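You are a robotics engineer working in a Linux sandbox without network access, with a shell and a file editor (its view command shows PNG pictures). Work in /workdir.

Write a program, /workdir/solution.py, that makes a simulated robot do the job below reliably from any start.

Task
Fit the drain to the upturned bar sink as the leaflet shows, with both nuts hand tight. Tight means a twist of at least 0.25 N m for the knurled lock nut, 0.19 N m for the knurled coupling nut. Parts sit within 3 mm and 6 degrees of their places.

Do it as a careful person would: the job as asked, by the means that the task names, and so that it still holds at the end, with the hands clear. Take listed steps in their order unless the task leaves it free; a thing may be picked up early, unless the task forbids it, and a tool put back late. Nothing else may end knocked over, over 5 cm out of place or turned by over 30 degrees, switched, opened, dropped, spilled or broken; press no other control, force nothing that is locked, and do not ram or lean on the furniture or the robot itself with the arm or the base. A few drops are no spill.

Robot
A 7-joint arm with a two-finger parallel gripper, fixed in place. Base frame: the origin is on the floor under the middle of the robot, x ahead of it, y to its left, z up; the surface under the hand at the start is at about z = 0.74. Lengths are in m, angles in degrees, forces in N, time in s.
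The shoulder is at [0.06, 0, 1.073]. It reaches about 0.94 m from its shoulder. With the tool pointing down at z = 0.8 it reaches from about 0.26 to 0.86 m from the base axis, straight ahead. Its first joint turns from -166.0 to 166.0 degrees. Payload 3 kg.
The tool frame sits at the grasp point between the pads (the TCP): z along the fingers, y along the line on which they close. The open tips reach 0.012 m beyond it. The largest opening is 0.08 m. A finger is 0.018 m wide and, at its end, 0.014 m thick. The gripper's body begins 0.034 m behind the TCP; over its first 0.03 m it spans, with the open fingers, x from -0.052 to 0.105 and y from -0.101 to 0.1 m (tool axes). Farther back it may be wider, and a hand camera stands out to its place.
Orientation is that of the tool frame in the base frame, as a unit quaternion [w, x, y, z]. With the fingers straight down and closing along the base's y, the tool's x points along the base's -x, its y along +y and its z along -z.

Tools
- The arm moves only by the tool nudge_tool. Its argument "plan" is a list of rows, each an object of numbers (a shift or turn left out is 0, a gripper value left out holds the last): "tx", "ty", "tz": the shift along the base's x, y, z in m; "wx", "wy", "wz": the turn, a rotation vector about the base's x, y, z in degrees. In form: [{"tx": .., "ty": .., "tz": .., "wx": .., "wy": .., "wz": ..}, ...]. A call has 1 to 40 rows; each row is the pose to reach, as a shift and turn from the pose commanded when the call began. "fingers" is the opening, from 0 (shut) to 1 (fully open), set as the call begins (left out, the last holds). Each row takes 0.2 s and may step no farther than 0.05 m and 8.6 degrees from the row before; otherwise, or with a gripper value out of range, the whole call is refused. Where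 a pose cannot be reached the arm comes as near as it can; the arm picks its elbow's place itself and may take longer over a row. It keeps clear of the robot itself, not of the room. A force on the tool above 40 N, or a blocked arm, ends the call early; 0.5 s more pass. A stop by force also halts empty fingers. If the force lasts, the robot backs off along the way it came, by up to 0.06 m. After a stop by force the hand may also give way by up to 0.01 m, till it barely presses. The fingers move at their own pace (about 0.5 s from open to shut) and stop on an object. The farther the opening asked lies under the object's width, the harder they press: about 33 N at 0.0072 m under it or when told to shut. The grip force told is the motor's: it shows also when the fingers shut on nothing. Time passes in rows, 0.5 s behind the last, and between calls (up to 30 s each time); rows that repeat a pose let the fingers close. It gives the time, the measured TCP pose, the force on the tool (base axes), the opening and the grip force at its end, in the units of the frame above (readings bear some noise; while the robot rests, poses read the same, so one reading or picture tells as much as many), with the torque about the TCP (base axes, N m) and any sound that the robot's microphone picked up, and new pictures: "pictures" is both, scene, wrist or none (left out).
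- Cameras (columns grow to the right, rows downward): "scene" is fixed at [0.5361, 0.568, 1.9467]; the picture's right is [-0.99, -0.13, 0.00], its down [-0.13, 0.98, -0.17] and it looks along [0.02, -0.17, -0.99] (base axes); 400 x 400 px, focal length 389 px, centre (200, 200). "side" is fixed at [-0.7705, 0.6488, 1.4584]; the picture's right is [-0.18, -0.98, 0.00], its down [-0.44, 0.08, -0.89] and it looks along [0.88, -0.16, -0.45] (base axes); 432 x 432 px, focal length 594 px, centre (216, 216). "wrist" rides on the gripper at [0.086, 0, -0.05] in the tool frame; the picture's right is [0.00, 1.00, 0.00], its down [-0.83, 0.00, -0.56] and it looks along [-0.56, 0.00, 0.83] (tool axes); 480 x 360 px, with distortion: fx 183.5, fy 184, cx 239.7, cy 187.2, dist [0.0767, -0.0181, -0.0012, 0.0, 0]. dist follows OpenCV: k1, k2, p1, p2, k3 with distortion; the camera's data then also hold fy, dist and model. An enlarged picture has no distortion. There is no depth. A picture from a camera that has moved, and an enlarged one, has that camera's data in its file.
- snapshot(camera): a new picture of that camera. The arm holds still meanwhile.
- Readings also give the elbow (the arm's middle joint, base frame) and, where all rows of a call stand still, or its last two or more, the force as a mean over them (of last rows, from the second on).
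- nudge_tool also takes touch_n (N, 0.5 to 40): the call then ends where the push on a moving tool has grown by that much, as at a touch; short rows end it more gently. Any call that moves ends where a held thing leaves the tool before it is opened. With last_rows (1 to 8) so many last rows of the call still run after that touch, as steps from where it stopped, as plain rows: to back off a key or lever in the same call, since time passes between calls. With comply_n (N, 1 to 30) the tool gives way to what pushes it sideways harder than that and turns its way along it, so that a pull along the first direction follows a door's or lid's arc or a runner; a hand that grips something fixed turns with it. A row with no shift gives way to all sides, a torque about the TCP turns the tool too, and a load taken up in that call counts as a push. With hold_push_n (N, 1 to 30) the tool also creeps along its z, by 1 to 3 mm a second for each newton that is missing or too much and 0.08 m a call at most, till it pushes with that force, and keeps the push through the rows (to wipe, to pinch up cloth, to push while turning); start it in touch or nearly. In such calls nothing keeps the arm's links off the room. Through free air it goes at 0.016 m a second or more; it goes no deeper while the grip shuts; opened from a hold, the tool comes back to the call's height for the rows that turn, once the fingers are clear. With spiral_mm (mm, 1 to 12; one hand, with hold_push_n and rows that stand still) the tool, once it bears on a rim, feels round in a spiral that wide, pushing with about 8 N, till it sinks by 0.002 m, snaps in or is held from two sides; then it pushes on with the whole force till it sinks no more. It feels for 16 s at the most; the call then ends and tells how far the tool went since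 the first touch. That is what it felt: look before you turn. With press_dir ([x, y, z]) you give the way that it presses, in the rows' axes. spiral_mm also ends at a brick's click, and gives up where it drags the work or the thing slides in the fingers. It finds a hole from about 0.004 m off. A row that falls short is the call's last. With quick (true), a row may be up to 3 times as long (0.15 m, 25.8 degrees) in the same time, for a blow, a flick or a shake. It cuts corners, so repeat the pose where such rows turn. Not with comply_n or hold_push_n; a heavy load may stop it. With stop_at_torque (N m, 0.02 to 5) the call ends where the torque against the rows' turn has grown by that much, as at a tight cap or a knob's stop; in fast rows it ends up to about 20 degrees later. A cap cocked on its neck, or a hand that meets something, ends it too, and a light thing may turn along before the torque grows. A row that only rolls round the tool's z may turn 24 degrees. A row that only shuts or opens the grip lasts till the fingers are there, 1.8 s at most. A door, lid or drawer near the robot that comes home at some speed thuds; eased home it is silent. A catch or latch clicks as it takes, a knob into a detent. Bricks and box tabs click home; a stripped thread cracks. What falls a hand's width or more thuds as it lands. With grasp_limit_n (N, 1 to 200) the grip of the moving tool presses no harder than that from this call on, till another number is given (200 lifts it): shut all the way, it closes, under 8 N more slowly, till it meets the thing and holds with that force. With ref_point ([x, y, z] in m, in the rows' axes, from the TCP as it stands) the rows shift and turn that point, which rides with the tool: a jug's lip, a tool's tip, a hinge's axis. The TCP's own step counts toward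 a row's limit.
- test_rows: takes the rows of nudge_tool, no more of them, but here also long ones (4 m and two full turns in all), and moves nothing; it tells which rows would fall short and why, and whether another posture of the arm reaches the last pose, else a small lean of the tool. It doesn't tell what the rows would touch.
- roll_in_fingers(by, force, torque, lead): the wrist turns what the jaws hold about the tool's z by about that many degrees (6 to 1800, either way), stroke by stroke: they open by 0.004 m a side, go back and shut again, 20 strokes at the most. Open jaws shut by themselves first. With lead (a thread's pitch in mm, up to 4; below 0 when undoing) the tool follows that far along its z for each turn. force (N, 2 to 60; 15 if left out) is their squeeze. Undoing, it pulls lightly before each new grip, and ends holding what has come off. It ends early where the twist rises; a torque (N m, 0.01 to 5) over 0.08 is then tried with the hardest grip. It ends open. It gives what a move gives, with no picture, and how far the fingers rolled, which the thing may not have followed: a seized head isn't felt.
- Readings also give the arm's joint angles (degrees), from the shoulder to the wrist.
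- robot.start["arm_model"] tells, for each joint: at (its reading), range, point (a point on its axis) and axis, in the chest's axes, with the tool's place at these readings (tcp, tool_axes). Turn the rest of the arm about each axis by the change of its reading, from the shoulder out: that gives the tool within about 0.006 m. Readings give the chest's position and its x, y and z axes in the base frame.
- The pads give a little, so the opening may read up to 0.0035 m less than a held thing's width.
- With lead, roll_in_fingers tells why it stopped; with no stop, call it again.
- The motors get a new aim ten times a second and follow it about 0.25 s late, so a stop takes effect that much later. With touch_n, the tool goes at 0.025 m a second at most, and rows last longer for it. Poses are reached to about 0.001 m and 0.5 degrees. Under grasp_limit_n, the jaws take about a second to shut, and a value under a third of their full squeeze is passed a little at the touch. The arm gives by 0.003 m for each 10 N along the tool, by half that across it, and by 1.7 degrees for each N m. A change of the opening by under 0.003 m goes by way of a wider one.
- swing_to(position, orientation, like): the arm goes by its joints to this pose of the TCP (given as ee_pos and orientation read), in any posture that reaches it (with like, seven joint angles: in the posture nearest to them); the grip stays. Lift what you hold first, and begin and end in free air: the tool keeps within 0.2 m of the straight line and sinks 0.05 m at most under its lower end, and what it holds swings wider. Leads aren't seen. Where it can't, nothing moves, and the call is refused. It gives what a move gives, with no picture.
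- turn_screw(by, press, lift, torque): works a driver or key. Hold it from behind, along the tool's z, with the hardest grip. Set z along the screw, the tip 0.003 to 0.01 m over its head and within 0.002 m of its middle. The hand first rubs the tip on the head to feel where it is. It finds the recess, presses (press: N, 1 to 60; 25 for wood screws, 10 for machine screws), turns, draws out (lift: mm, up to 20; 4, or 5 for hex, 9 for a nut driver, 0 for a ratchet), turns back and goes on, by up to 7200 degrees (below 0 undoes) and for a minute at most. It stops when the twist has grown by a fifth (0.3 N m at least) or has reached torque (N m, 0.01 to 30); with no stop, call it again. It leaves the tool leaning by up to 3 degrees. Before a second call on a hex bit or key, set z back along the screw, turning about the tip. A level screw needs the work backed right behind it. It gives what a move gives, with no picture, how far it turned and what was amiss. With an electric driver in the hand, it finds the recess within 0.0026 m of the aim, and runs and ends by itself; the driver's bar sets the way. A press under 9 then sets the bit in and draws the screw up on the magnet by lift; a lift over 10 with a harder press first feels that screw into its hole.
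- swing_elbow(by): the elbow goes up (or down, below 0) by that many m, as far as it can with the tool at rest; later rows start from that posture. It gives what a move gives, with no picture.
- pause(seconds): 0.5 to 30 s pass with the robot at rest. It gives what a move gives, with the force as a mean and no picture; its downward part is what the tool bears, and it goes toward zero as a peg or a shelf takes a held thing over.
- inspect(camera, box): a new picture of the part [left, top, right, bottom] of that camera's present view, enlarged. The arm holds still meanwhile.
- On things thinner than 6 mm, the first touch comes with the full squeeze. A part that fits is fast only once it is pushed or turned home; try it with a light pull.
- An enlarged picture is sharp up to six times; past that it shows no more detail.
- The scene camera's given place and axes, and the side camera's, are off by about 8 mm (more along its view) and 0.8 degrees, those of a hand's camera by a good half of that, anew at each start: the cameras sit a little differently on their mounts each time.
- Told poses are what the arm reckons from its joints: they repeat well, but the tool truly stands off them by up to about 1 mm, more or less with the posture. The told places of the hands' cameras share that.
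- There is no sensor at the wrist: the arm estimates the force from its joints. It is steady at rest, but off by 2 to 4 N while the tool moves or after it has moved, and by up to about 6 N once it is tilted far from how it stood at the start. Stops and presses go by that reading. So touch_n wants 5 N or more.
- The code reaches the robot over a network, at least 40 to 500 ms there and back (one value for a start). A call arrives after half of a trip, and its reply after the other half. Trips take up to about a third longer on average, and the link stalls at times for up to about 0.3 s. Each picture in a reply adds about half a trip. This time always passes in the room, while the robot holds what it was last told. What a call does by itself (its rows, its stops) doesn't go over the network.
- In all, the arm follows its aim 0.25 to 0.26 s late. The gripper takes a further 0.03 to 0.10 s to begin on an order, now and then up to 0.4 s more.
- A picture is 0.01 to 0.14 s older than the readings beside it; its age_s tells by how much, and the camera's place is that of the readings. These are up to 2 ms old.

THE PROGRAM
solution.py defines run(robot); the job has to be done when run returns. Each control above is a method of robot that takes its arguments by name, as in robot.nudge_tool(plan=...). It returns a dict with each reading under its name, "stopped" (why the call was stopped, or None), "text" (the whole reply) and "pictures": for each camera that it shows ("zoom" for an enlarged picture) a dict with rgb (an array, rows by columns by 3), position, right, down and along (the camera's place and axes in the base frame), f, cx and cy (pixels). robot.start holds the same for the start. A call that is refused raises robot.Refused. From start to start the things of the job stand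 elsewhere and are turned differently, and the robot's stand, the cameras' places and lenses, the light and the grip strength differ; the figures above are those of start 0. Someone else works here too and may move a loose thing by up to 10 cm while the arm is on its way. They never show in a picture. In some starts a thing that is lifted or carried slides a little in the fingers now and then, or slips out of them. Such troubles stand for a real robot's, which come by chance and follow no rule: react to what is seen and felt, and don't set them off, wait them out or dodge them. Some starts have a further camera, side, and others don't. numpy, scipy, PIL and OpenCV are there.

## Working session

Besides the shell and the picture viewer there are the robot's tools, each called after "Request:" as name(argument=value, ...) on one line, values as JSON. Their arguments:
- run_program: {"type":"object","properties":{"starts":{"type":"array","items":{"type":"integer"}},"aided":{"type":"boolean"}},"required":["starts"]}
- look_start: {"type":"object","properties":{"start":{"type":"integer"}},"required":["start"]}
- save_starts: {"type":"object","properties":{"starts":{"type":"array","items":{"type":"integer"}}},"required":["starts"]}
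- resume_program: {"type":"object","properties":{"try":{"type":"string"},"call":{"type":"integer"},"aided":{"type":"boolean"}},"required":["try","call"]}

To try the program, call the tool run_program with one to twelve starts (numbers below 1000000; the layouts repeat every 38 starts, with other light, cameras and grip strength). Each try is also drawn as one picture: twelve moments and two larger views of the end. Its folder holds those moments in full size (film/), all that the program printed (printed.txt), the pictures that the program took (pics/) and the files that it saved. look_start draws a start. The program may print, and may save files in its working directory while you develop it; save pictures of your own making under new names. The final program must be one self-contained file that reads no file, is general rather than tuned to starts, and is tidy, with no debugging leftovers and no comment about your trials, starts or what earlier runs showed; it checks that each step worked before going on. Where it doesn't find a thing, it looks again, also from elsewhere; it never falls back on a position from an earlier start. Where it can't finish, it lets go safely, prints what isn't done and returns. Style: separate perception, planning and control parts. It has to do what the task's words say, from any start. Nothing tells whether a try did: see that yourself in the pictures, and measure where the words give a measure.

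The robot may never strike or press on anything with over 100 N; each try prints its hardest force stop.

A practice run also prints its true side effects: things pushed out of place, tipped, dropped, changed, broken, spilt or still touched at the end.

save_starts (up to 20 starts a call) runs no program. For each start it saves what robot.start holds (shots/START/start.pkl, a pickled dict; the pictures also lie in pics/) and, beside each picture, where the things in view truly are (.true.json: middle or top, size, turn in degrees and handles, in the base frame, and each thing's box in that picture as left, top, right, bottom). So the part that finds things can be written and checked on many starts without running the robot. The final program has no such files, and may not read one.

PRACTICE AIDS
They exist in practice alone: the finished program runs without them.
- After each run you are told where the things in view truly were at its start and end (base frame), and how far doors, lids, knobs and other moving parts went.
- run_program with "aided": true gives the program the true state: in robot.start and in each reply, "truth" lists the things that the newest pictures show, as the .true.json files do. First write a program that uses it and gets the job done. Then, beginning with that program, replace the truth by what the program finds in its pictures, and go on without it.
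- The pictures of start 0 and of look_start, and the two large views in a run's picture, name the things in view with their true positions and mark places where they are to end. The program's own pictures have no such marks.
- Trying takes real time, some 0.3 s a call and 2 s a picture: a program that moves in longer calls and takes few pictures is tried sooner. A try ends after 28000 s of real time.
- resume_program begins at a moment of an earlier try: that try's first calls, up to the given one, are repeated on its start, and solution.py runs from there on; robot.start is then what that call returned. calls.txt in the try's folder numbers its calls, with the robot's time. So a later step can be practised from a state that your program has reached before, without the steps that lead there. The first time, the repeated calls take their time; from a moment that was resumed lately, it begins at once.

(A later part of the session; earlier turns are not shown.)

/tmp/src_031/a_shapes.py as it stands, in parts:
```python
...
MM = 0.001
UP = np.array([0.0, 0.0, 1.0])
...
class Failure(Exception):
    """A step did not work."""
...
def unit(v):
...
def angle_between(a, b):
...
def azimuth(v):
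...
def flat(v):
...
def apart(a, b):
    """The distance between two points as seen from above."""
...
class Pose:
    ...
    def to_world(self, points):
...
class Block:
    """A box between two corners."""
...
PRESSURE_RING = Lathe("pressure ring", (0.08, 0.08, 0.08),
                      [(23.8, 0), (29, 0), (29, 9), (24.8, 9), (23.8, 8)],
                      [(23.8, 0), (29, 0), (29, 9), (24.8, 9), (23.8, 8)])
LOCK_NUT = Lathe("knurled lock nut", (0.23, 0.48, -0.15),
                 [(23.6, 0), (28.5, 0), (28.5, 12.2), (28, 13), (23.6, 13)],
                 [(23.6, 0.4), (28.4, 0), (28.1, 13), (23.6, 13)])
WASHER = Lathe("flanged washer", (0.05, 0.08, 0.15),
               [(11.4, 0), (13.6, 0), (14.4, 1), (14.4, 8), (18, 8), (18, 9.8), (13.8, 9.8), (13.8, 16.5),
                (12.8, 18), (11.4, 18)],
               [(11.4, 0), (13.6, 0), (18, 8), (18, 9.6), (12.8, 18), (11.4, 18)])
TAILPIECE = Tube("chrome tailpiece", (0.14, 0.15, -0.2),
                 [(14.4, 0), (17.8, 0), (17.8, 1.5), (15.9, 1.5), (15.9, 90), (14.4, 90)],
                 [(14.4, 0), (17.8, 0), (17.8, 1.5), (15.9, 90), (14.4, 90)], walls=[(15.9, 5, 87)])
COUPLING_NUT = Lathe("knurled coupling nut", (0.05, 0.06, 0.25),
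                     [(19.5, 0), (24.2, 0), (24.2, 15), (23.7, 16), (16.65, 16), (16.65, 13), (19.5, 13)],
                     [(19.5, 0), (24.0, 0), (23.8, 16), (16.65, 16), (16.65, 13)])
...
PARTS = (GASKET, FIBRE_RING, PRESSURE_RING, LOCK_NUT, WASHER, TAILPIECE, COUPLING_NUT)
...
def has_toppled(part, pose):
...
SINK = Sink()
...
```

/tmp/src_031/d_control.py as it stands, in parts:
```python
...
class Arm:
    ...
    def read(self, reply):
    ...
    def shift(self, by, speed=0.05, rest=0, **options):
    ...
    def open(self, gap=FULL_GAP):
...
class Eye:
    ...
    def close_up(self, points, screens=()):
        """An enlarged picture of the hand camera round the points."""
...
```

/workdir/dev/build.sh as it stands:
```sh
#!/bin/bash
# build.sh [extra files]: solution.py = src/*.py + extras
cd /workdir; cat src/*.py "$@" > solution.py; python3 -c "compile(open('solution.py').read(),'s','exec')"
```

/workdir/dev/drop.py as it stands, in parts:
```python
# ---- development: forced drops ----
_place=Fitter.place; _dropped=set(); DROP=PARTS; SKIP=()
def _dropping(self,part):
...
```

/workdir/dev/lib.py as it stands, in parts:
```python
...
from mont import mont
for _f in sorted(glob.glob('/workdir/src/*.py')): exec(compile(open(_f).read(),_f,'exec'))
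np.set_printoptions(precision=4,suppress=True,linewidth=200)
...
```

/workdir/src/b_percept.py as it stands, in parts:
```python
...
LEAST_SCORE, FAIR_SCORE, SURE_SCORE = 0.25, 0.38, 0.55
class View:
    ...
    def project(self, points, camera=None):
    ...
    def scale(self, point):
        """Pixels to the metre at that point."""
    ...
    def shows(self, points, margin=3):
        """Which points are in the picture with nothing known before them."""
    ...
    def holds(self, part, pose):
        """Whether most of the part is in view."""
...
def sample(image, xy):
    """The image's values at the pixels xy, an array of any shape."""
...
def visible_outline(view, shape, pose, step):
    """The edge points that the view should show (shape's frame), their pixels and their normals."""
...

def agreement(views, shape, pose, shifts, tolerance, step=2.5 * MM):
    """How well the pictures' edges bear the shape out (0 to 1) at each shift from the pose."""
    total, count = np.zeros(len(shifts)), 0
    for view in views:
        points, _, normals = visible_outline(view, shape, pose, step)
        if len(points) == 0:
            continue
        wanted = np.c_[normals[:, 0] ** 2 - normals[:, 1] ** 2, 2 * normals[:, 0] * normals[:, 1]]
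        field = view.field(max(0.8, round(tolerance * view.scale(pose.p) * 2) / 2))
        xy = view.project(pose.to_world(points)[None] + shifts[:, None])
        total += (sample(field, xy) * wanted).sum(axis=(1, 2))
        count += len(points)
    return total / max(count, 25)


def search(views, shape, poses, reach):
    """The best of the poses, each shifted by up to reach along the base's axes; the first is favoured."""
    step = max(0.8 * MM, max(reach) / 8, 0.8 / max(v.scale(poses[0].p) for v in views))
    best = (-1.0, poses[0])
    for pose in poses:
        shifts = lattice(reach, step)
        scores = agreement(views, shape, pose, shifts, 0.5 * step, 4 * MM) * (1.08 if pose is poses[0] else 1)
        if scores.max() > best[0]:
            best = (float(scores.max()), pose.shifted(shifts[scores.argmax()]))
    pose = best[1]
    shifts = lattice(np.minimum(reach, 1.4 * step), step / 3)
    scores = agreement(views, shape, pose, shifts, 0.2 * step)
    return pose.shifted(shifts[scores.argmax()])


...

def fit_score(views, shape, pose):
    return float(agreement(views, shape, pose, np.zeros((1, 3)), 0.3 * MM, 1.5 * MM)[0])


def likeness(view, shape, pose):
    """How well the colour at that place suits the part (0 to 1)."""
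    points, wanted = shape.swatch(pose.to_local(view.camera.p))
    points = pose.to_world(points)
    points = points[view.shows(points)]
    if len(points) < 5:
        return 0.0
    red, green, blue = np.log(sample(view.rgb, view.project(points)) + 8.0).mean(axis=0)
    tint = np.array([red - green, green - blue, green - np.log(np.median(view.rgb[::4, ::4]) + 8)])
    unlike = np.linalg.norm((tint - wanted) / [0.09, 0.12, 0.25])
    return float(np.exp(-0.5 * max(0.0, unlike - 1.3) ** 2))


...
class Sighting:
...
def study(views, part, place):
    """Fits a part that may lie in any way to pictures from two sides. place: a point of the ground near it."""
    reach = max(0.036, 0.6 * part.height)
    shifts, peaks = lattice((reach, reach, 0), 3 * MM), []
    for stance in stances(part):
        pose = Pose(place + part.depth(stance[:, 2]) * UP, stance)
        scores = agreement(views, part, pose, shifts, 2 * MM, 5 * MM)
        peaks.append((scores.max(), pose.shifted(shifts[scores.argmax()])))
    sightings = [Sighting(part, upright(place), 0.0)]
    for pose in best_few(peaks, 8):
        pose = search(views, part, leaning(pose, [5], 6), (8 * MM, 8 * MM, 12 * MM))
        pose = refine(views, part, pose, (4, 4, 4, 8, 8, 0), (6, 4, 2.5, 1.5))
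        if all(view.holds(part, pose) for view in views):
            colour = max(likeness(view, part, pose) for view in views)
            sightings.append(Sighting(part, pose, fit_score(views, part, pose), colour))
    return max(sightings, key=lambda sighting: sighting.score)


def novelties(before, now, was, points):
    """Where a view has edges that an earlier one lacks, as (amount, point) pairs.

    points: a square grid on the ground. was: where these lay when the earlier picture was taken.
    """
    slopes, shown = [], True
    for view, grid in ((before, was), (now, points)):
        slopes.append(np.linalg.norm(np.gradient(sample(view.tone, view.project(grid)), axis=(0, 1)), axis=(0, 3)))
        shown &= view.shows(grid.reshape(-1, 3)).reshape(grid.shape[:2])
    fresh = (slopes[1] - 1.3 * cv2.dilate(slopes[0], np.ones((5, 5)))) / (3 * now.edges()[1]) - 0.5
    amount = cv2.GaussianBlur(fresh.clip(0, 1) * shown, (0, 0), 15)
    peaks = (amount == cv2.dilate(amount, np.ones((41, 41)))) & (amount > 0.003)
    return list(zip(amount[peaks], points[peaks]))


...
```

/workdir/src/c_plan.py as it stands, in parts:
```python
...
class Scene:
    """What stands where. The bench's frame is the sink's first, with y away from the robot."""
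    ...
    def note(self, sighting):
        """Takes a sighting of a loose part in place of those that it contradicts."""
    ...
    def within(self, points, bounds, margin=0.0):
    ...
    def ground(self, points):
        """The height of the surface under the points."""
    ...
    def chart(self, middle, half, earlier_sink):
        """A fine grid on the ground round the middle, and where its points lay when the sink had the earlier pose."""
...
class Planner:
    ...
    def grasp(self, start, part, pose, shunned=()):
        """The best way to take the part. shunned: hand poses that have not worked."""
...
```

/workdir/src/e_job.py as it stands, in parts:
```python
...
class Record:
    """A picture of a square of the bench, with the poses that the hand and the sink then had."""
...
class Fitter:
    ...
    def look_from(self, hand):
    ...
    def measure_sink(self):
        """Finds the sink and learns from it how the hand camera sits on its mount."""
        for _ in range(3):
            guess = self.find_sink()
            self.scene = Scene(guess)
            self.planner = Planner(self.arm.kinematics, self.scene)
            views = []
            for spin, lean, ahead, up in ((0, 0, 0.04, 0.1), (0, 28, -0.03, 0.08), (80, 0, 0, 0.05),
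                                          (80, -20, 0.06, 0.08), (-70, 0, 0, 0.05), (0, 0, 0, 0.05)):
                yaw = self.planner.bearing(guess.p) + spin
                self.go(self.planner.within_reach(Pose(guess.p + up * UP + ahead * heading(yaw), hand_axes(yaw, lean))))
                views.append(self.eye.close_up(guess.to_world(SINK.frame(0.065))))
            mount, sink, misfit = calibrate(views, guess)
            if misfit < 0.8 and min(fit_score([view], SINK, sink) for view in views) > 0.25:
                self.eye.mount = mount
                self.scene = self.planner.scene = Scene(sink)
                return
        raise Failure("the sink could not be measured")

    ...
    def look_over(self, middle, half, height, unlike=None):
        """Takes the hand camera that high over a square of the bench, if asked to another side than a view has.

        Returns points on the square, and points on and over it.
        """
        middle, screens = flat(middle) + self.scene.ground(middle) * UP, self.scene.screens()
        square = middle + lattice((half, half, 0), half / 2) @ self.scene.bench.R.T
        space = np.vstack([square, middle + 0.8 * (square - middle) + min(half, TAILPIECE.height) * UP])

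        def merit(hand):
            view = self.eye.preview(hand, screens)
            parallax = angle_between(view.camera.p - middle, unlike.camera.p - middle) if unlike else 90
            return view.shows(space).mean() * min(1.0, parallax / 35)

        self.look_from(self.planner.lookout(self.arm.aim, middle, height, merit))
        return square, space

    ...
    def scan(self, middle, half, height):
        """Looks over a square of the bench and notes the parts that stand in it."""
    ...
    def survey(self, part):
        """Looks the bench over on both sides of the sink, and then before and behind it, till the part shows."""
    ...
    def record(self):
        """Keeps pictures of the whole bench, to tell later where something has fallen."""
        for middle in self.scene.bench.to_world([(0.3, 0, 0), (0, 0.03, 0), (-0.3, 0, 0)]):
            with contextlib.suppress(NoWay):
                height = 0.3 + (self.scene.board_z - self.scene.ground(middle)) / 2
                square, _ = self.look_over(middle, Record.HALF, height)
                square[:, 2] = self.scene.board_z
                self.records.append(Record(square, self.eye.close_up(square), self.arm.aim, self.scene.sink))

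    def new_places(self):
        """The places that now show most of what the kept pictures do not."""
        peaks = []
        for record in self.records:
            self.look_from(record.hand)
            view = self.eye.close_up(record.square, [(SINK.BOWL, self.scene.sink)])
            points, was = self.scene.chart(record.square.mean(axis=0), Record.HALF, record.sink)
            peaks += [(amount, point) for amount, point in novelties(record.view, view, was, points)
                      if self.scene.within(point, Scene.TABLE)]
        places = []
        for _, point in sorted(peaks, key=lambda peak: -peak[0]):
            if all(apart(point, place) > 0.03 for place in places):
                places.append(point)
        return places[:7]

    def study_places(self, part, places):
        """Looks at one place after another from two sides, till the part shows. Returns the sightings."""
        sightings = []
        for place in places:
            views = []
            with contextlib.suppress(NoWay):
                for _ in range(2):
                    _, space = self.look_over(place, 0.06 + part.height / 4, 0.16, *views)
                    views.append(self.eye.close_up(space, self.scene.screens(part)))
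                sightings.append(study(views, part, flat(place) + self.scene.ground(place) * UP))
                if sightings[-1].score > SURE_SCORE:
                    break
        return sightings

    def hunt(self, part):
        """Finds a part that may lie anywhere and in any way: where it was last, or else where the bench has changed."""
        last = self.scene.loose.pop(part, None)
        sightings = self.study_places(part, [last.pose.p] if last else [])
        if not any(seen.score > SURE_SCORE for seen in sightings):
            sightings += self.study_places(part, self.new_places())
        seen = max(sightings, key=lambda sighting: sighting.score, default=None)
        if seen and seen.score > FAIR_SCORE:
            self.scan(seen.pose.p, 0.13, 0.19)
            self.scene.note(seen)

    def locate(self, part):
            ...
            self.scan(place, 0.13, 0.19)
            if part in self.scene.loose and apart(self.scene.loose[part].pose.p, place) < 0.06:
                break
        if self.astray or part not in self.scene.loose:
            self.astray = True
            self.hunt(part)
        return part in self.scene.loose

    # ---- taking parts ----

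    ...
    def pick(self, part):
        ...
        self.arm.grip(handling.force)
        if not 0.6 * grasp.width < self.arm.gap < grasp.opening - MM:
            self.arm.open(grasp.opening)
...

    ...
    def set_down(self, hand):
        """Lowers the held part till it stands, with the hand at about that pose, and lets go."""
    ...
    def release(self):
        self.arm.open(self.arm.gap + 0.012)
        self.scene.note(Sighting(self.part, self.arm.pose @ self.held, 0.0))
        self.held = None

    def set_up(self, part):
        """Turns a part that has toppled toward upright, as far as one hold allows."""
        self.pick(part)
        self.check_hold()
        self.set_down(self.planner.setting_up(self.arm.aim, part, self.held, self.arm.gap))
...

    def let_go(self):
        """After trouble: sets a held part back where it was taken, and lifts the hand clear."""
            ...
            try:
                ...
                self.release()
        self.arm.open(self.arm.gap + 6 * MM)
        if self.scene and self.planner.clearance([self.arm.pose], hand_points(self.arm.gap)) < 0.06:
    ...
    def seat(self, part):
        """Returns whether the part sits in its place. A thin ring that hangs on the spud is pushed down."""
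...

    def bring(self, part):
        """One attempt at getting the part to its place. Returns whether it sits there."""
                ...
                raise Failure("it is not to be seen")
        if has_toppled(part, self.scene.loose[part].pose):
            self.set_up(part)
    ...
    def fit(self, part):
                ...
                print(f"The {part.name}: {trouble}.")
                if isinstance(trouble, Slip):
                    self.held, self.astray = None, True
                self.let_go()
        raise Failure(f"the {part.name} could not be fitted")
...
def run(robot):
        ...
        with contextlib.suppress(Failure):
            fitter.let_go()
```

```bash
cd /workdir && cat > dev/ed.py <<'E'
def sub(path, old, new, count=1):
    s=open(path).read()
    assert s.count(old)>=1, (path, old[:60])
    open(path,'w').write(s.replace(old,new,count))
def cut(path, start, end, new):
    s=open(path).read()
    a=s.index(start); b=s.index(end,a)
    open(path,'w').write(s[:a]+new+s[b:])
A,P,C,D,J=['/workdir/src/'+n for n in ('a_shapes.py','b_percept.py','c_plan.py','d_control.py','e_job.py')]
E
python3 - <<'E'
exec(open('dev/ed.py').read())
cut(P,'def agreement(','def search(','''def agreement(views, shape, pose, shifts, tolerance, step=2.5 * MM, crosswise=False):
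    """How well the pictures' edges bear the shape out (0 to 1) at each shift from the pose.

    crosswise: only those edges count that run across the main direction, which no straight lines can mimic.
    """
    total, count = np.zeros(len(shifts)), 0
    for view in views:
        points, _, normals = visible_outline(view, shape, pose, step)
        wanted = np.c_[normals[:, 0] ** 2 - normals[:, 1] ** 2, 2 * normals[:, 0] * normals[:, 1]]
        if crosswise:
            across = wanted @ unit(wanted.sum(axis=0)) < 0.3
            points, wanted = points[across], wanted[across]
        if len(points) == 0:
            continue
        field = view.field(max(0.8, round(tolerance * view.scale(pose.p) * 2) / 2))
        xy = view.project(pose.to_world(points)[None] + shifts[:, None])
        total += (sample(field, xy) * wanted).sum(axis=(1, 2))
        count += len(points)
    return total / max(count, 25)


''')
sub(P,'''def fit_score(views, shape, pose):
    return float(agreement(views, shape, pose, np.zeros((1, 3)), 0.3 * MM, 1.5 * MM)[0])
''','''def fit_score(view, shape, pose, crosswise=False):
    return float(agreement([view], shape, pose, np.zeros((1, 3)), 0.3 * MM, 1.5 * MM, crosswise)[0])
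''')
sub(P,'fit_score([view], ','fit_score(view, ',9)
sub(J,'fit_score([view], ','fit_score(view, ',9)
sub(P,'''    """How well the colour at that place suits the part (0 to 1)."""
''','''    """How well the colour at that place suits the part (0 to 1). A lying tube mirrors all and has none of its own."""
    if shape is TAILPIECE and has_toppled(shape, pose):
        return 1.0
''')
sub(P,'''        if all(view.holds(part, pose) for view in views):
            colour = max(likeness(view, part, pose) for view in views)
            sightings.append(Sighting(part, pose, fit_score(views, part, pose), colour))
''','''        fit = min(max(fit_score(view, part, pose, crosswise=True) for view in views),
                  *(fit_score(view, part, pose) for view in views))
        sightings.append(Sighting(part, pose, fit, max(likeness(view, part, pose) for view in views)))
''')
sub(P,'(amount > 0.003)','(amount > 0.025)')
sub(J,'''            parallax = angle_between(view.camera.p - middle, unlike.camera.p - middle) if unlike else 90
            return view.shows(space).mean() * min(1.0, parallax / 35)
''','''            swing = azimuth(view.camera.p - middle) - azimuth(unlike.camera.p - middle) if unlike else 90
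            return view.shows(space).mean() * min(1.0, 1.3 * abs(np.sin(np.radians(swing))))
''')
sub(J,'if asked to another side than a view has.','if asked at right angles to a view.')
sub(J,'[(0.3, 0, 0), (0, 0.03, 0), (-0.3, 0, 0)]','[(0.3, -0.03, 0), (0, 0, 0), (-0.3, -0.03, 0)]')
cut(J,'    def new_places(self):','    # ---- taking parts ----','''    def new_places(self):
        """Yields the places that now show most of what the kept pictures do not, apart from the spud."""
        top = TAILPIECE.height if TAILPIECE in self.scene.fitted else 0.01
        screens = [(block, self.scene.sink) for block in (SINK.BOWL, Block([-0.03, -0.03, -0.047], [0.03, 0.03, top]))]
        peaks, places = [], []
        for record in self.records:
            self.look_from(record.hand)
            points, was = self.scene.chart(record.square.mean(axis=0), Record.HALF, record.sink)
            peaks += novelties(record.view, self.eye.close_up(record.square, screens), was, points)
        for _, point in sorted(peaks, key=lambda peak: -peak[0]):
            if self.scene.within(point, Scene.TABLE) and all(apart(point, place) > 0.03 for place in places):
                places.append(point)
        yield from places[:8]

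    def study_at(self, part, place):
        """Looks at a place from two sides for a part that may lie in any way."""
        views = []
        for _ in range(2):
            _, space = self.look_over(place, 0.06 + part.height / 4, 0.16, *views)
            views.append(self.eye.close_up(space, self.scene.screens(part)))
        return study(views, part, flat(place) + self.scene.ground(place) * UP)

    def find_fallen(self, part):
        """Looks for the part where it was last, and then where the bench has changed."""
        last = self.scene.loose.pop(part, None)
        best = Sighting(part, None, LEAST_SCORE)
        for place in itertools.chain([last.pose.p] if last else [], self.new_places()):
            with contextlib.suppress(NoWay):
                best = max(best, self.study_at(part, place), key=lambda sighting: sighting.score)
            if best.score > FAIR_SCORE:
                break
        if best.pose:
            self.scan(best.pose.p, 0.13, 0.19)
            self.scene.note(best)

    def find_standing(self, part):
        """Looks for the part among those that are laid out, and then from closer by."""
        for _ in range(2):
            if part not in self.scene.loose:
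                self.survey(part)
            if part not in self.scene.loose:
                return
            place = self.scene.loose[part].pose.p
            self.scan(place, 0.13, 0.19)
            if part in self.scene.loose and apart(self.scene.loose[part].pose.p, place) < 0.06:
                return

    def locate(self, part):
        """Makes sure where the part lies and what lies round it."""
        for find in (self.find_standing, self.find_fallen)[::-1 if self.astray else 1]:
            find(part)
            if part in self.scene.loose:
                return
            self.astray = True

''')
sub(J,'''        if not 0.6 * grasp.width < self.arm.gap < grasp.opening - MM:''','''        if not 0.6 * grasp.width < self.arm.gap < grasp.width + 4 * MM:''')
sub(J,'''        self.arm.open(self.arm.gap + 0.012)
        self.scene.note(Sighting(self.part, self.arm.pose @ self.held, 0.0))
        self.held = None
''','''        self.arm.open(self.arm.gap + 0.012)
        self.note_parting()

    def note_parting(self):
        """Notes where the held part has left the hand."""
        self.scene.note(Sighting(self.part, self.arm.pose @ self.held, 0.0))
        self.held = None
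''')
cut(J,'    def let_go(self):','        self.arm.open(self.arm.gap + 6 * MM)','''    def let_go(self, trouble):
        """After trouble: sets a part that is still held back where it was taken, and lifts the hand clear."""
        self.astray |= self.held is not None
        if self.held is not None and not isinstance(trouble, Slip):
            try:
                self.set_down(self.taken_at)
            except Failure as further:
                if not isinstance(further, Slip):
                    self.arm.shift((self.scene.board_z - self.arm.aim.p[2]) * UP, 0.025, touch_n=7)
        if self.held is not None:
            self.note_parting()
''')
sub(J,'''                if isinstance(trouble, Slip):
                    self.held, self.astray = None, True
''','')
sub(J,'self.let_go()','self.let_go(trouble)',9)
sub(J,'fitter.let_go()','fitter.let_go(trouble)')
cut(J,'    def bring(self, part):','        if has_toppled(part, self.scene.loose[part].pose):','''    def is_at_spud(self, part):
        return part in self.scene.loose and apart(self.scene.loose[part].pose.p, self.scene.sink.p) < 0.015

    def bring(self, part):
        """One attempt at getting the part to its place. Returns whether it sits there."""
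        if not self.is_at_spud(part):
            self.locate(part)
        if self.is_at_spud(part) or part not in self.scene.loose:
            if self.seat(part):
                return True
            if part not in self.scene.loose:
                raise Failure("it is not to be seen")
''')
E
sed -n '/def let_go/,/def aim_point/p' src/e_job.py; grep -n "let_go" src/e_job.py
```

```text
    def let_go(self, trouble):
        """After trouble: sets a part that is still held back where it was taken, and lifts the hand clear."""
        self.astray |= self.held is not None
        if self.held is not None and not isinstance(trouble, Slip):
            try:
                self.set_down(self.taken_at)
            except Failure as further:
                if not isinstance(further, Slip):
                    self.arm.shift((self.scene.board_z - self.arm.aim.p[2]) * UP, 0.025, touch_n=7)
        if self.held is not None:
            self.note_parting()
        self.arm.open(self.arm.gap + 6 * MM)
        if self.scene and self.planner.clearance([self.arm.pose], hand_points(self.arm.gap)) < 0.06:
            self.arm.shift(0.04 * UP, rest=2, touch_n=20)
        self.arm.resync()

    # ---- setting parts on the spud ----

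    def aim_point(self, part, foot):
325:    def let_go(self, trouble):
476:                self.let_go(trouble)
550:                self.let_go(trouble)
582:            fitter.let_go(trouble)
```

```bash
cd /workdir && python3 - <<'E'
exec(open('dev/ed.py').read())
cut(J,'    def let_go(self, trouble):','        if self.held is not None:\n            self.note_parting()','''    def put_back(self):
        """Sets the held part back where it was taken, or else on what is under it."""
        try:
            self.set_down(self.taken_at)
        except Slip:
            raise
        except Failure:
            self.arm.shift((self.scene.board_z - self.arm.aim.p[2]) * UP, 0.025, touch_n=7)

    def let_go(self, trouble):
        """After trouble: puts down a part that is still held, and lifts the hand clear."""
        self.astray |= self.held is not None
        if self.held is not None and not isinstance(trouble, Slip):
            with contextlib.suppress(Slip):
                self.put_back()
''')
s=open('dev/drop.py').read()
s=s.replace("DROP=PARTS; SKIP=()","DROP=(PRESSURE_RING,LOCK_NUT,WASHER,TAILPIECE,COUPLING_NUT); SKIP=()")
open('dev/drop.py','w').write(s)
E
dev/build.sh dev/dbg.py dev/drop.py; cd dev; python3 t10.py | cut -c1-200 | head -40
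```

```text
 0 |  28, 0, -0 o0 b38|   0, 0,  0 o0 b40|-105,-0,  0 o0 b22|  30, 0, -8 o0 b34|  15, 0,  0 o0 b27|  45, 0,  0 o0 b12|  30, 0,  0 o0 b33 0,145 z1.04 0,70 z1.04
 1 |  28, 0, -0 o0 b38|   0, 0,  0 o0 b37| DRAW [176.9071   0.      30.    ] [-0.049  -0.0347  0.    ] b0.010 1s then [195.      -0.0001  15.    ]|  45, 0, -8 o0 b19| -60,-0, 38 o0 b20|  45, 0,  0 o0 
 2 |  28, 0, -0 o0 b38|   0, 0,  0 o0 b40| -90,-0,  0 o0 b36|  30, 0,-15 o0 b25|  30, 0,  0 o0 b39|  30, 0,  0 o0 b12| -15, 0,  0 o0 b21 0,145 z1.04 0,70 z1.04
 3 |  27, 0, -0 o0 b37| -15, 0,  0 o0 b40|  30, 0, -0 o0 b38|  15, 0,  0 o0 b25|  30, 0,  0 o0 b39|  30, 0,  0 o0 b12|  30, 0,  0 o0 b33 0,145 z1.04 0,70 z1.04
 4 |  28, 0, -0 o0 b37|   0, 0,  0 o0 b40|  30, 0, -0 o0 b38|  15, 0, -0 o0 b35|  30, 0,  0 o0 b29|  30, 0,  0 o0 b12|  30, 0,  0 o0 b33 0,145 z1.04 0,70 z1.04
 5 |  28, 0, -0 o0 b38|   0, 0,  0 o0 b40|  30, 0, -0 o0 b38| 180,-0, 30 o2 b25|  30, 0,  0 o0 b39|  30, 0,  0 o0 b12|  75, 0, -0 o0 b33 0,145 z1.04 0,70 z1.04
 6 |  28, 0, -0 o0 b38|   0, 0,  0 o0 b40|  30, 0, -0 o0 b38|  15, 0,  0 o0 b28|  30, 0,  0 o0 b39| -15, 0,  0 o0 b12|  30, 0,  0 o0 b33 0,145 z1.04 0,70 z1.04
 7 |  28, 0, -0 o0 b38| -15, 0,  0 o0 b40|  15, 0, -8 o0 b27|  30, 0, -8 o0 b34|  30, 0,  0 o0 b39|  30, 0,  0 o0 b12|  30, 0,  0 o0 b33 0,145 z1.04 0,70 z1.04
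 8 |  27, 0, -0 o0 b38| -15, 0,  0 o0 b40|  30, 0, -0 o0 b38|  30, 0, -0 o0 b24|  75, 0, -0 o0 b25|  30, 0,  0 o0 b12|  90, 0, -0 o0 b27 0,145 z1.04 0,70 z1.04
 9 |  28, 0, -0 o0 b38| -15, 0,  0 o0 b40| 180,-0, 30 o0 b28|  30, 0, -0 o0 b35|  30, 0,  0 o0 b39|  45, 0,  0 o0 b12|  15, 0,  0 o0 b20 0,145 z1.04 0,70 z1.04
10 |  27, 0, -0 o0 b38| -15, 0,  0 o0 b40|  30, 0, -0 o0 b34|   0, 0,  0 o0 b35|  30, 0,  0 o0 b39|  30, 0,  0 o0 b12|  30, 0,  0 o0 b33 0,145 z1.04 0,70 z1.04
11 |  28, 0, -0 o0 b38| -15, 0,  0 o0 b37|  30, 0, -0 o0 b35|  30, 0, -0 o0 b35| 105, 0, -8 o0 b10|  30, 0,  0 o0 b12|  30, 0,  0 o0 b33 0,145 z1.04 0,70 z1.04
12 |  28, 0, -0 o0 b38| -15, 0,  0 o0 b40|  30, 0, -0 o0 b38|  30, 0,-15 o0 b25|  75, 0, -0 o0 b34|  30, 0,  0 o0 b12|  30, 0,  0 o0 b33 0,145 z1.04 0,70 z1.04
13 |  27, 0, -0 o0 b38| -15, 0,  0 o0 b40|  30, 0, -0 o0 b38|   0, 0,  0 o0 b28|   0, 0,  0 o0 b36|  30, 0,  0 o0 b12|  45, 0,  0 o0 b28 0,145 z1.04 0,70 z1.04
14 |  27, 0, -0 o0 b38| -15, 0,  0 o0 b40| -90,-0,  0 o0 b35|  30, 0, -0 o0 b35|  45, 0,  0 o0 b24|  30, 0,  0 o0 b12|  75, 0, -0 o0 b27 0,145 z1.04 0,70 z1.04
15 |  28, 0, -0 o0 b38|   0, 0,  0 o0 b40|  30, 0, -8 o0 b31| 150,-0, 30 o0 b22|  30, 0,  0 o0 b39|  30, 0,  0 o0 b12|  30, 0,  0 o0 b33 0,145 z1.04 0,70 z1.04
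16 |  28, 0, -0 o0 b38| -15, 0,  0 o0 b40| -90,-0,  0 o0 b28|  30, 0, -0 o0 b35|  60, 0,  0 o0 b21|  30, 0,  0 o0 b12|  30, 0,  0 o0 b33 0,145 z1.04 0,70 z1.04
17 |  28, 0, -0 o0 b38|   0, 0,  0 o0 b40|  30, 0, -0 o0 b38|  15, 0,-15 o0 b25|  30, 0,  0 o0 b27|  30, 0,  0 o0 b12|  30, 0,  0 o0 b33 0,145 z1.04 0,70 z1.04
18 |  28, 0, -0 o0 b38| -15, 0,  0 o0 b40|  30, 0, -0 o0 b35|  30, 0, -0 o0 b35|  15, 0, -8 o0 b22|  30, 0,  0 o0 b12|  30, 0,  0 o0 b33 0,145 z1.04 0,70 z1.04
19 |  28, 0, -0 o0 b38|   0, 0,  0 o0 b40|  30, 0, -0 o0 b24|  15, 0,-15 o0 b25|  30, 0,  0 o0 b20|  30, 0,  0 o0 b12|  30, 0,  0 o0 b33 0,145 z1.04 0,70 z1.04
20 |  28, 0, -0 o0 b38|   0, 0,  0 o0 b40|  30, 0, -0 o0 b38|  30, 0, -8 o0 b34| -15, 0,  0 o0 b22|  30, 0,  0 o0 b12|  30, 0,  0 o0 b33 0,145 z1.04 0,70 z1.04
21 |  28, 0, -0 o0 b38| -15, 0,  0 o0 b37|  30, 0, -0 o0 b38|  45, 0, -0 o0 b35|  75, 0, -0 o0 b23|  30, 0,  0 o0 b12|  45, 0,  0 o0 b33 0,145 z1.04 0,70 z1.04
22 |  32, 0, -0 o0 b29|   0, 0,  0 o0 b40|  30, 0, -0 o0 b38| -15, 0,  0 o0 b35|  30, 0,  0 o0 b39|  30, 0,  0 o0 b12|  90, 0, -0 o0 b21 0,145 z1.04 10,80 z1.04
23 |  28, 0, -0 o0 b38|   0, 0,  0 o0 b40|  15, 0, -0 o0 b38|   0, 0,  0 o0 b35|  45, 0,  0 o0 b21|  30, 0,  0 o0 b12|  75, 0, -0 o0 b33 0,145 z1.04 0,70 z1.04
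24 |  28, 0, -0 o0 b38|   0, 0,  0 o0 b40|  15, 0,  0 o0 b25|  -0, 0,-15 o4 b25|  45, 0,  0 o0 b36|  30, 0,  0 o0 b12|   0, 0,  0 o0 b25 0,145 z1.04 0,70 z1.04
25 |  28, 0, -0 o0 b37|   0, 0,  0 o0 b40|  30, 0, -0 o0 b26|  15, 0, -0 o0 b35|   0, 0,  0 o0 b29|  30, 0,  0 o0 b12|   0, 0,  0 o0 b24 0,145 z1.04 0,70 z1.04
26 |  28, 0, -0 o0 b37| -15, 0,  0 o0 b40|  15, 0,  0 o0 b25|  30, 0, -0 o0 b35|  30, 0,  0 o0 b39|  45, 0,  0 o0 b12|  30, 0,  0 o0 b33 0,145 z1.04 0,70 z1.04
27 |  28, 0, -0 o0 b37| -15, 0,  0 o0 b40|  30, 0, -0 o0 b38| -90,-0,  0 o0 b35|  30, 0,  0 o0 b39|  30, 0,  0 o0 b12|  75, 0, -0 o0 b33 0,145 z1.04 0,70 z1.04
28 |  32, 0, -0 o0 b30|   0, 0,  0 o0 b40|  15, 0,  0 o0 b27| -15, 0,  0 o0 b35|  30, 0,  0 o0 b39|  30, 0,  0 o0 b12|  30, 0,  0 o0 b33 0,145 z1.04 0,70 z1.04
29 |  28, 0, -0 o0 b38|   0, 0,  0 o0 b40|  15, 0, -0 o0 b38| 165,-0, 30 o0 b25|  30, 0,  0 o0 b39|  30, 0,  0 o0 b12|  30, 0,  0 o0 b33 0,145 z1.04 0,70 z1.04
30 |  28, 0, -0 o0 b38| -15, 0,  0 o0 b40|  30, 0, -0 o0 b32|  30, 0, -0 o0 b35|  45, 0,  0 o0 b23|  30, 0,  0 o0 b12| -15, 0,  0 o0 b29 0,145 z1.04 0,70 z1.04
31 |  28, 0, -0 o0 b38| -15, 0,  0 o0 b40|  30, 0, -0 o0 b35|  30, 0,-15 o0 b25|  30, 0,  0 o0 b39|  30, 0,  0 o0 b12|  30, 0,  0 o0 b33 0,145 z1.04 0,70 z1.04
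32 |  28, 0, -0 o0 b38|   0, 0,  0 o0 b37|  30, 0, -8 o0 b37|  60, 0, -0 o0 b35|  30, 0,  0 o0 b39|  30, 0,  0 o0 b12|  30, 0,  0 o0 b33 0,145 z1.04 0,70 z1.04
33 |  28, 0, -0 o0 b38|   0, 0,  0 o0 b40|  30, 0, -0 o0 b28| 180,-0, 22 o0 b26|  30, 0,  0 o0 b39|  60, 0, -0 o0 b12|  30, 0,  0 o0 b33 0,145 z1.04 10,80 z1.04
34 |  28, 0, -0 o0 b38|   0, 0,  0 o0 b40|  30, 0, -0 o0 b36|  30, 0, -8 o0 b23|  30, 0,  0 o0 b39|  75, 0, -0 o0 b12|  30, 0, -8 o0 b28 0,145 z1.04 0,70 z1.04
35 |  28, 0, -0 o0 b38|   0, 0,  0 o0 b40|  30, 0, -0 o0 b38| -90,-0,  0 o0 b31|  30, 0,  0 o0 b39|  45, 0,  0 o0 b12|  30, 0,  0 o0 b33 0,145 z1.04 0,70 z1.04
36 |  28, 0, -0 o0 b38|   0, 0,  0 o0 b40|  30, 0, -0 o0 b38|  30, 0, -0 o0 b35|  30, 0,  0 o0 b34|  30, 0,  0 o0 b12| -15, 0,  0 o0 b21 0,145 z1.04 0,70 z1.04
37 |  27, 0, -0 o0 b38|   0, 0,  0 o0 b40|  30, 0, -0 o0 b35|  30, 0, -0 o0 b35|  75, 0, -0 o0 b29| -15, 0,  0 o0 b12|  30, 0,  0 o0 b33 0,145 z1.04 0,70 z1.04
```

```bash
cd /workdir && ls && wc -l src/*.py solution.py && cat dev/build.sh && cat dev/drop.py && cat dev/dbg.py && nproc
```

```text
dev
pics
runs
shots
solution.py
src
src_ctx2
start0
   355 src/a_shapes.py
   379 src/b_percept.py
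   431 src/c_plan.py
   139 src/d_control.py
   588 src/e_job.py
  2023 solution.py
  3915 total
#!/bin/bash
# build.sh [extra files]: solution.py = src/*.py + extras
cd /workdir; cat src/*.py "$@" > solution.py; python3 -c "compile(open('solution.py').read(),'s','exec')"


# ---- development: forced drops ----
_place=Fitter.place; _dropped=set(); DROP=(PRESSURE_RING,LOCK_NUT,WASHER,TAILPIECE,COUPLING_NUT); SKIP=()
def _dropping(self,part):
    if part in _dropped or part not in DROP or _state.get('plain'): return _place(self,part)
    _dropped.add(part); rng=_state['rng']
    axes=self.planner.placing(self.arm.aim,part,self.held,self.arm.gap)
    goal=self.planner.presenting(part,self.held,axes,self.aim_point(part,HANDLING[part].entry+0.045))
    route=self.planner.route(self.arm.aim,goal,np.vstack([hand_points(self.arm.gap),self.held.to_world(part.frame())]))
    k0=min(i for i,p in enumerate(route) if p.p[2]>0.875); route=route+route[-1:]*2
    k=int(rng.integers(k0,max(k0+1,len(route)-4)))
    self.arm.follow(route[:k+1])
    tipped=self.arm.aim.shifted(0.03*UP); tipped=tipped.turned(turn(rng.uniform(5,35)*heading(rng.uniform(0,360))),tipped.p)
    self.arm.follow([tipped])
    self.arm.nudge([tipped.shifted((route[k+2].p-route[k].p)*f) for f in (0.5,1,1)],fingers=1.0)
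    self.arm.follow([route[k+2].shifted(0.03*UP)])
    self.eye.picture('scene'); t=_T.get(part.name); log('DROPPED',part.name,t and (t['centre'],t.get('tilt')))
    raise Slip("forced drop")
Fitter.place=_dropping
_run0=_run
def _run(robot):
    p=robot.start['ee_pos']; _state['rng']=np.random.default_rng(int(1e4*(p[0]+p[1]+p[2])))
    if abs(p[0]-0.3815)+abs(p[1]-0.2103)<0.001:
        _state['plain']=True; return _run0(robot)
    Fitter.TRIES=7; f=Fitter(robot); f.measure_sink(); f.record()
    for part in PARTS:
        if part in SKIP: continue
        try: f.fit(part); print('OK',part.name)
        except Failure as e:
            print('FAILED',part.name,e); f.held=None
            if part is TAILPIECE: break
            if part in (GASKET,FIBRE_RING,PRESSURE_RING):
                for p in WIDE_RINGS[PARTS.index(part)+1:3]: HANDLING[p].seat-=part.height


# ---- debugging harness (development only) ----
import pickle as _pk, time as _time, traceback as _tb
np.set_printoptions(precision=1,suppress=True,linewidth=200)
_STD=('t','ee_pos','orientation','contact_force','moment','finger_gap','gripper_force','joint angles','elbow','chest position','chest axes',"joints allow a turn about the tool's z of",'mean force','stops so far')
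_log=open('log.txt','w'); _T={}; _state=dict(t=0,n=0,fitter=None); _print=print
def log(*a): _print(*a,file=_log,flush=True)
def print(*a): _print(f"[{_state['t']:.0f}]",*a); log('>>>',*a)
def _note(r):
    for t in r.get('truth',[]) or []: _T[t['name']]=t
_read=Arm.read
def _r(self,reply): _read(self,reply); self.reply=reply; _state['t']=reply['t']
Arm.read=_r
_call=Arm.call
def _traced(self,tool,**a):
    try: _call(self,tool,**a)
    finally:
        r=self.reply
        o={k:(round(v,3) if isinstance(v,float) else v) for k,v in a.items() if k not in('plan','position','orientation','like')}
        log(f"   [{r['t']:.0f}] {tool[:5]} n{len(a.get('plan',[]))} {o or ''} p{np.round(self.pose.p*1000,1)} F{np.array(r['contact_force'])} Mz{r['moment'][2]} g{self.gap*1000:.1f}/{r['gripper_force']} j3 {self.joints[2]:.0f}",' | '.join(x[:90] for x in r['text'].split('\n') if x.split(':')[0] not in _STD))
Arm.call=_traced
def show(view,items,tag=''):
    im=view.rgb[...,::-1].copy()
    for shape,pose in items:
        for p in visible_outline(view,shape,pose,2*MM)[1]: cv2.circle(im,tuple(np.round(p*8).astype(int)),5,(0,255,0),-1,cv2.LINE_AA,3)
    _state['n']+=1; cv2.imwrite(f"d{_state['n']:03d}_{tag}.jpg",im); return _state['n']
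def _desc(s):
    t=_T.get(s.shape.name); p=s.pose.p
    e='' if t is None else f" err{(p-t['centre']-(0.079*UP if s.shape is SINK else 0))*1000} ttilt {t.get('tilt')}"
    return f"{s.shape.name} fit {s.fit:.2f} col {s.colour:.2f} p{p*1000} tilt {angle_between(s.pose.axis,UP):.1f}{e}"
_depth=[0]
def _wrap(name,many):
    f=globals()[name]
    def g(view,*a,**k):
        _depth[0]+=1; t=_time.time()
        try: r=f(view,*a,**k)
        finally: _depth[0]-=1
        if _depth[0]==0:
            L=r if many else [r]; who=_tb.extract_stack()[-2].name; who=_tb.extract_stack()[-3].name if who=='look_at' else who.strip('<>')
            n=show(view,[(s.shape,s.pose) for s in L],who)
            log(f"  #{n} {who} {_time.time()-t:.1f}s scale {view.scale(L[0].pose.p)*MM if L else 0:.1f}:",('\n      ' if many else '').join(['']+[_desc(s) for s in L]))
        return r
    globals()[name]=g
for _n,_m in (('examine_both_ways',0),('examine',0),('spot_sink',0),('examine_sink',0)): _wrap(_n,_m)
def _meth(cls,name,fmt):
    f=getattr(cls,name)
    def g(self,*a,**k):
        t=_time.time(); r=f(self,*a,**k); log(f"  {name} {_time.time()-t:.1f}s",fmt(self,r,*a)); return r
    setattr(cls,name,g)
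_meth(Planner,'grasp',lambda s,r,*a:f"polar {s.polar(r.pose)*[1000,1,1000,1,1,1]} open {r.opening*1000:.0f} body {s.clearance([r.pose],BODY_POINTS)*1000:.0f}")
_meth(Planner,'placing',lambda s,r,*a:f"polar {s.polar(Pose(s.scene.sink.p,r))[3:]}")
_meth(Fitter,'try_twist',lambda s,r,*a:f"TWIST {r:.2f} yaw {[_T[n]['yaw'] for n in (s.part.name,'bar sink') if n in _T]}")
_meth(Fitter,'check_hold',lambda s,r,*a:f"held {s.held.p*1000} {s.held.axis*57.3}")
_meth(Fitter,'lower',lambda s,r,*a:f"{r} foot {s.scene.foot(s.part,s.arm.pose@s.held)*1000:.1f}")
_meth(Fitter,'measure_sink',lambda s,r,*a:f"mount {s.eye.mount.p*1000} {rotvec_of(s.eye.mount.R)} sink {s.scene.sink.p*1000}")
_sp=spot_part
def spot_part(view,*a):
    _depth[0]+=1; t=_time.time()
    try: r=_sp(view,*a)
    finally: _depth[0]-=1
    L=[s for s in r if s.score>LEAST_SCORE]
    if L: log(f"  spot {_time.time()-t:.1f}s sc {view.scale(L[0].pose.p)*MM:.1f}",'; '.join(f"{s.shape.name[-8:]} {s.fit:.2f}/{s.colour:.1f} {s.pose.p*1000} T{angle_between(s.pose.axis,UP):.0f}" for s in L))
    return r
Fitter.look_at.__defaults__=(examine,)
_meth(Planner,'setting_up',lambda s,r,*a:f"polar {s.polar(r)*[1000,1,1000,1,1,1]} tilt {tilt(a[1],r@a[2]):.0f}")
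_meth(Planner,'drawing_in',lambda s,r,*a:f"polar {s.polar(r[1])*[1000,1,1000,1,1,1]} slide {(r[-1].p-r[1].p)*1000}")
_meth(Fitter,'scan',lambda s,r,*a:"SCAN "+'; '.join(f"{p.name[-8:]} {x.score:.2f}" for p,x in s.scene.loose.items()))
_study=study
def study(views,part,place):
    t=_time.time(); r=_study(views,part,place); n=[show(v,[(part,r.pose)],'study') for v in views]
    _pk.dump(dict(views=[(v.rgb,v.camera.p,v.camera.R,v.focal,v.centre) for v in views],part=part.name,place=place,truth=_T.get(part.name)),open(f'study{n[0]:03d}.pkl','wb'))
    log(f"  #{n} STUDY {_time.time()-t:.1f}s at {place*1000} scale {views[0].scale(place)*MM:.1f}",_desc(r)); return r
_nov=novelties
def novelties(before,now,was,points):
    r=_nov(before,now,was,points); _state['n']+=1
    A,B=[sample(v.rgb,v.project(g)) for v,g in((before,was),(now,points))]
    sh=(before.shows(was.reshape(-1,3))&now.shows(points.reshape(-1,3))).reshape(points.shape[:2])
    _pk.dump(dict(A=sample(before.tone,before.project(was)),B=sample(now.tone,now.project(points)),shown=sh,grain=now.edges()[1],points=points.astype('float32'),truth=_T.get(_state['fitter'].part.name)),open(f"nov{_state['n']:03d}.pkl",'wb'))
    cv2.imwrite(f"d{_state['n']:03d}_nov.jpg",np.hstack([A,B*np.where(sh,1,.5)[...,None]])[...,::-1].astype('uint8'))
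    log(f"  #{_state['n']} NOV",'; '.join(f"{a*1000:.0f} {p*1000}" for a,p in sorted(r,key=lambda x:-x[0])[:6])); return r
_init=Fitter.__init__
def _i(self,robot): _state['fitter']=self; _init(self,robot)
Fitter.__init__=_i
_run=run
def run(robot):
    _note(robot.start)
    for tool in ('snapshot','inspect'):
        def wrapf(f):
            def g(**a):
                r=f(**a); _note(r); return r
            return g
        setattr(robot,tool,wrapf(getattr(robot,tool)))
    t=_time.time()
    try: _run(robot)
    except Exception: log(_tb.format_exc()); raise
    finally: log('real time',_time.time()-t)
2
```

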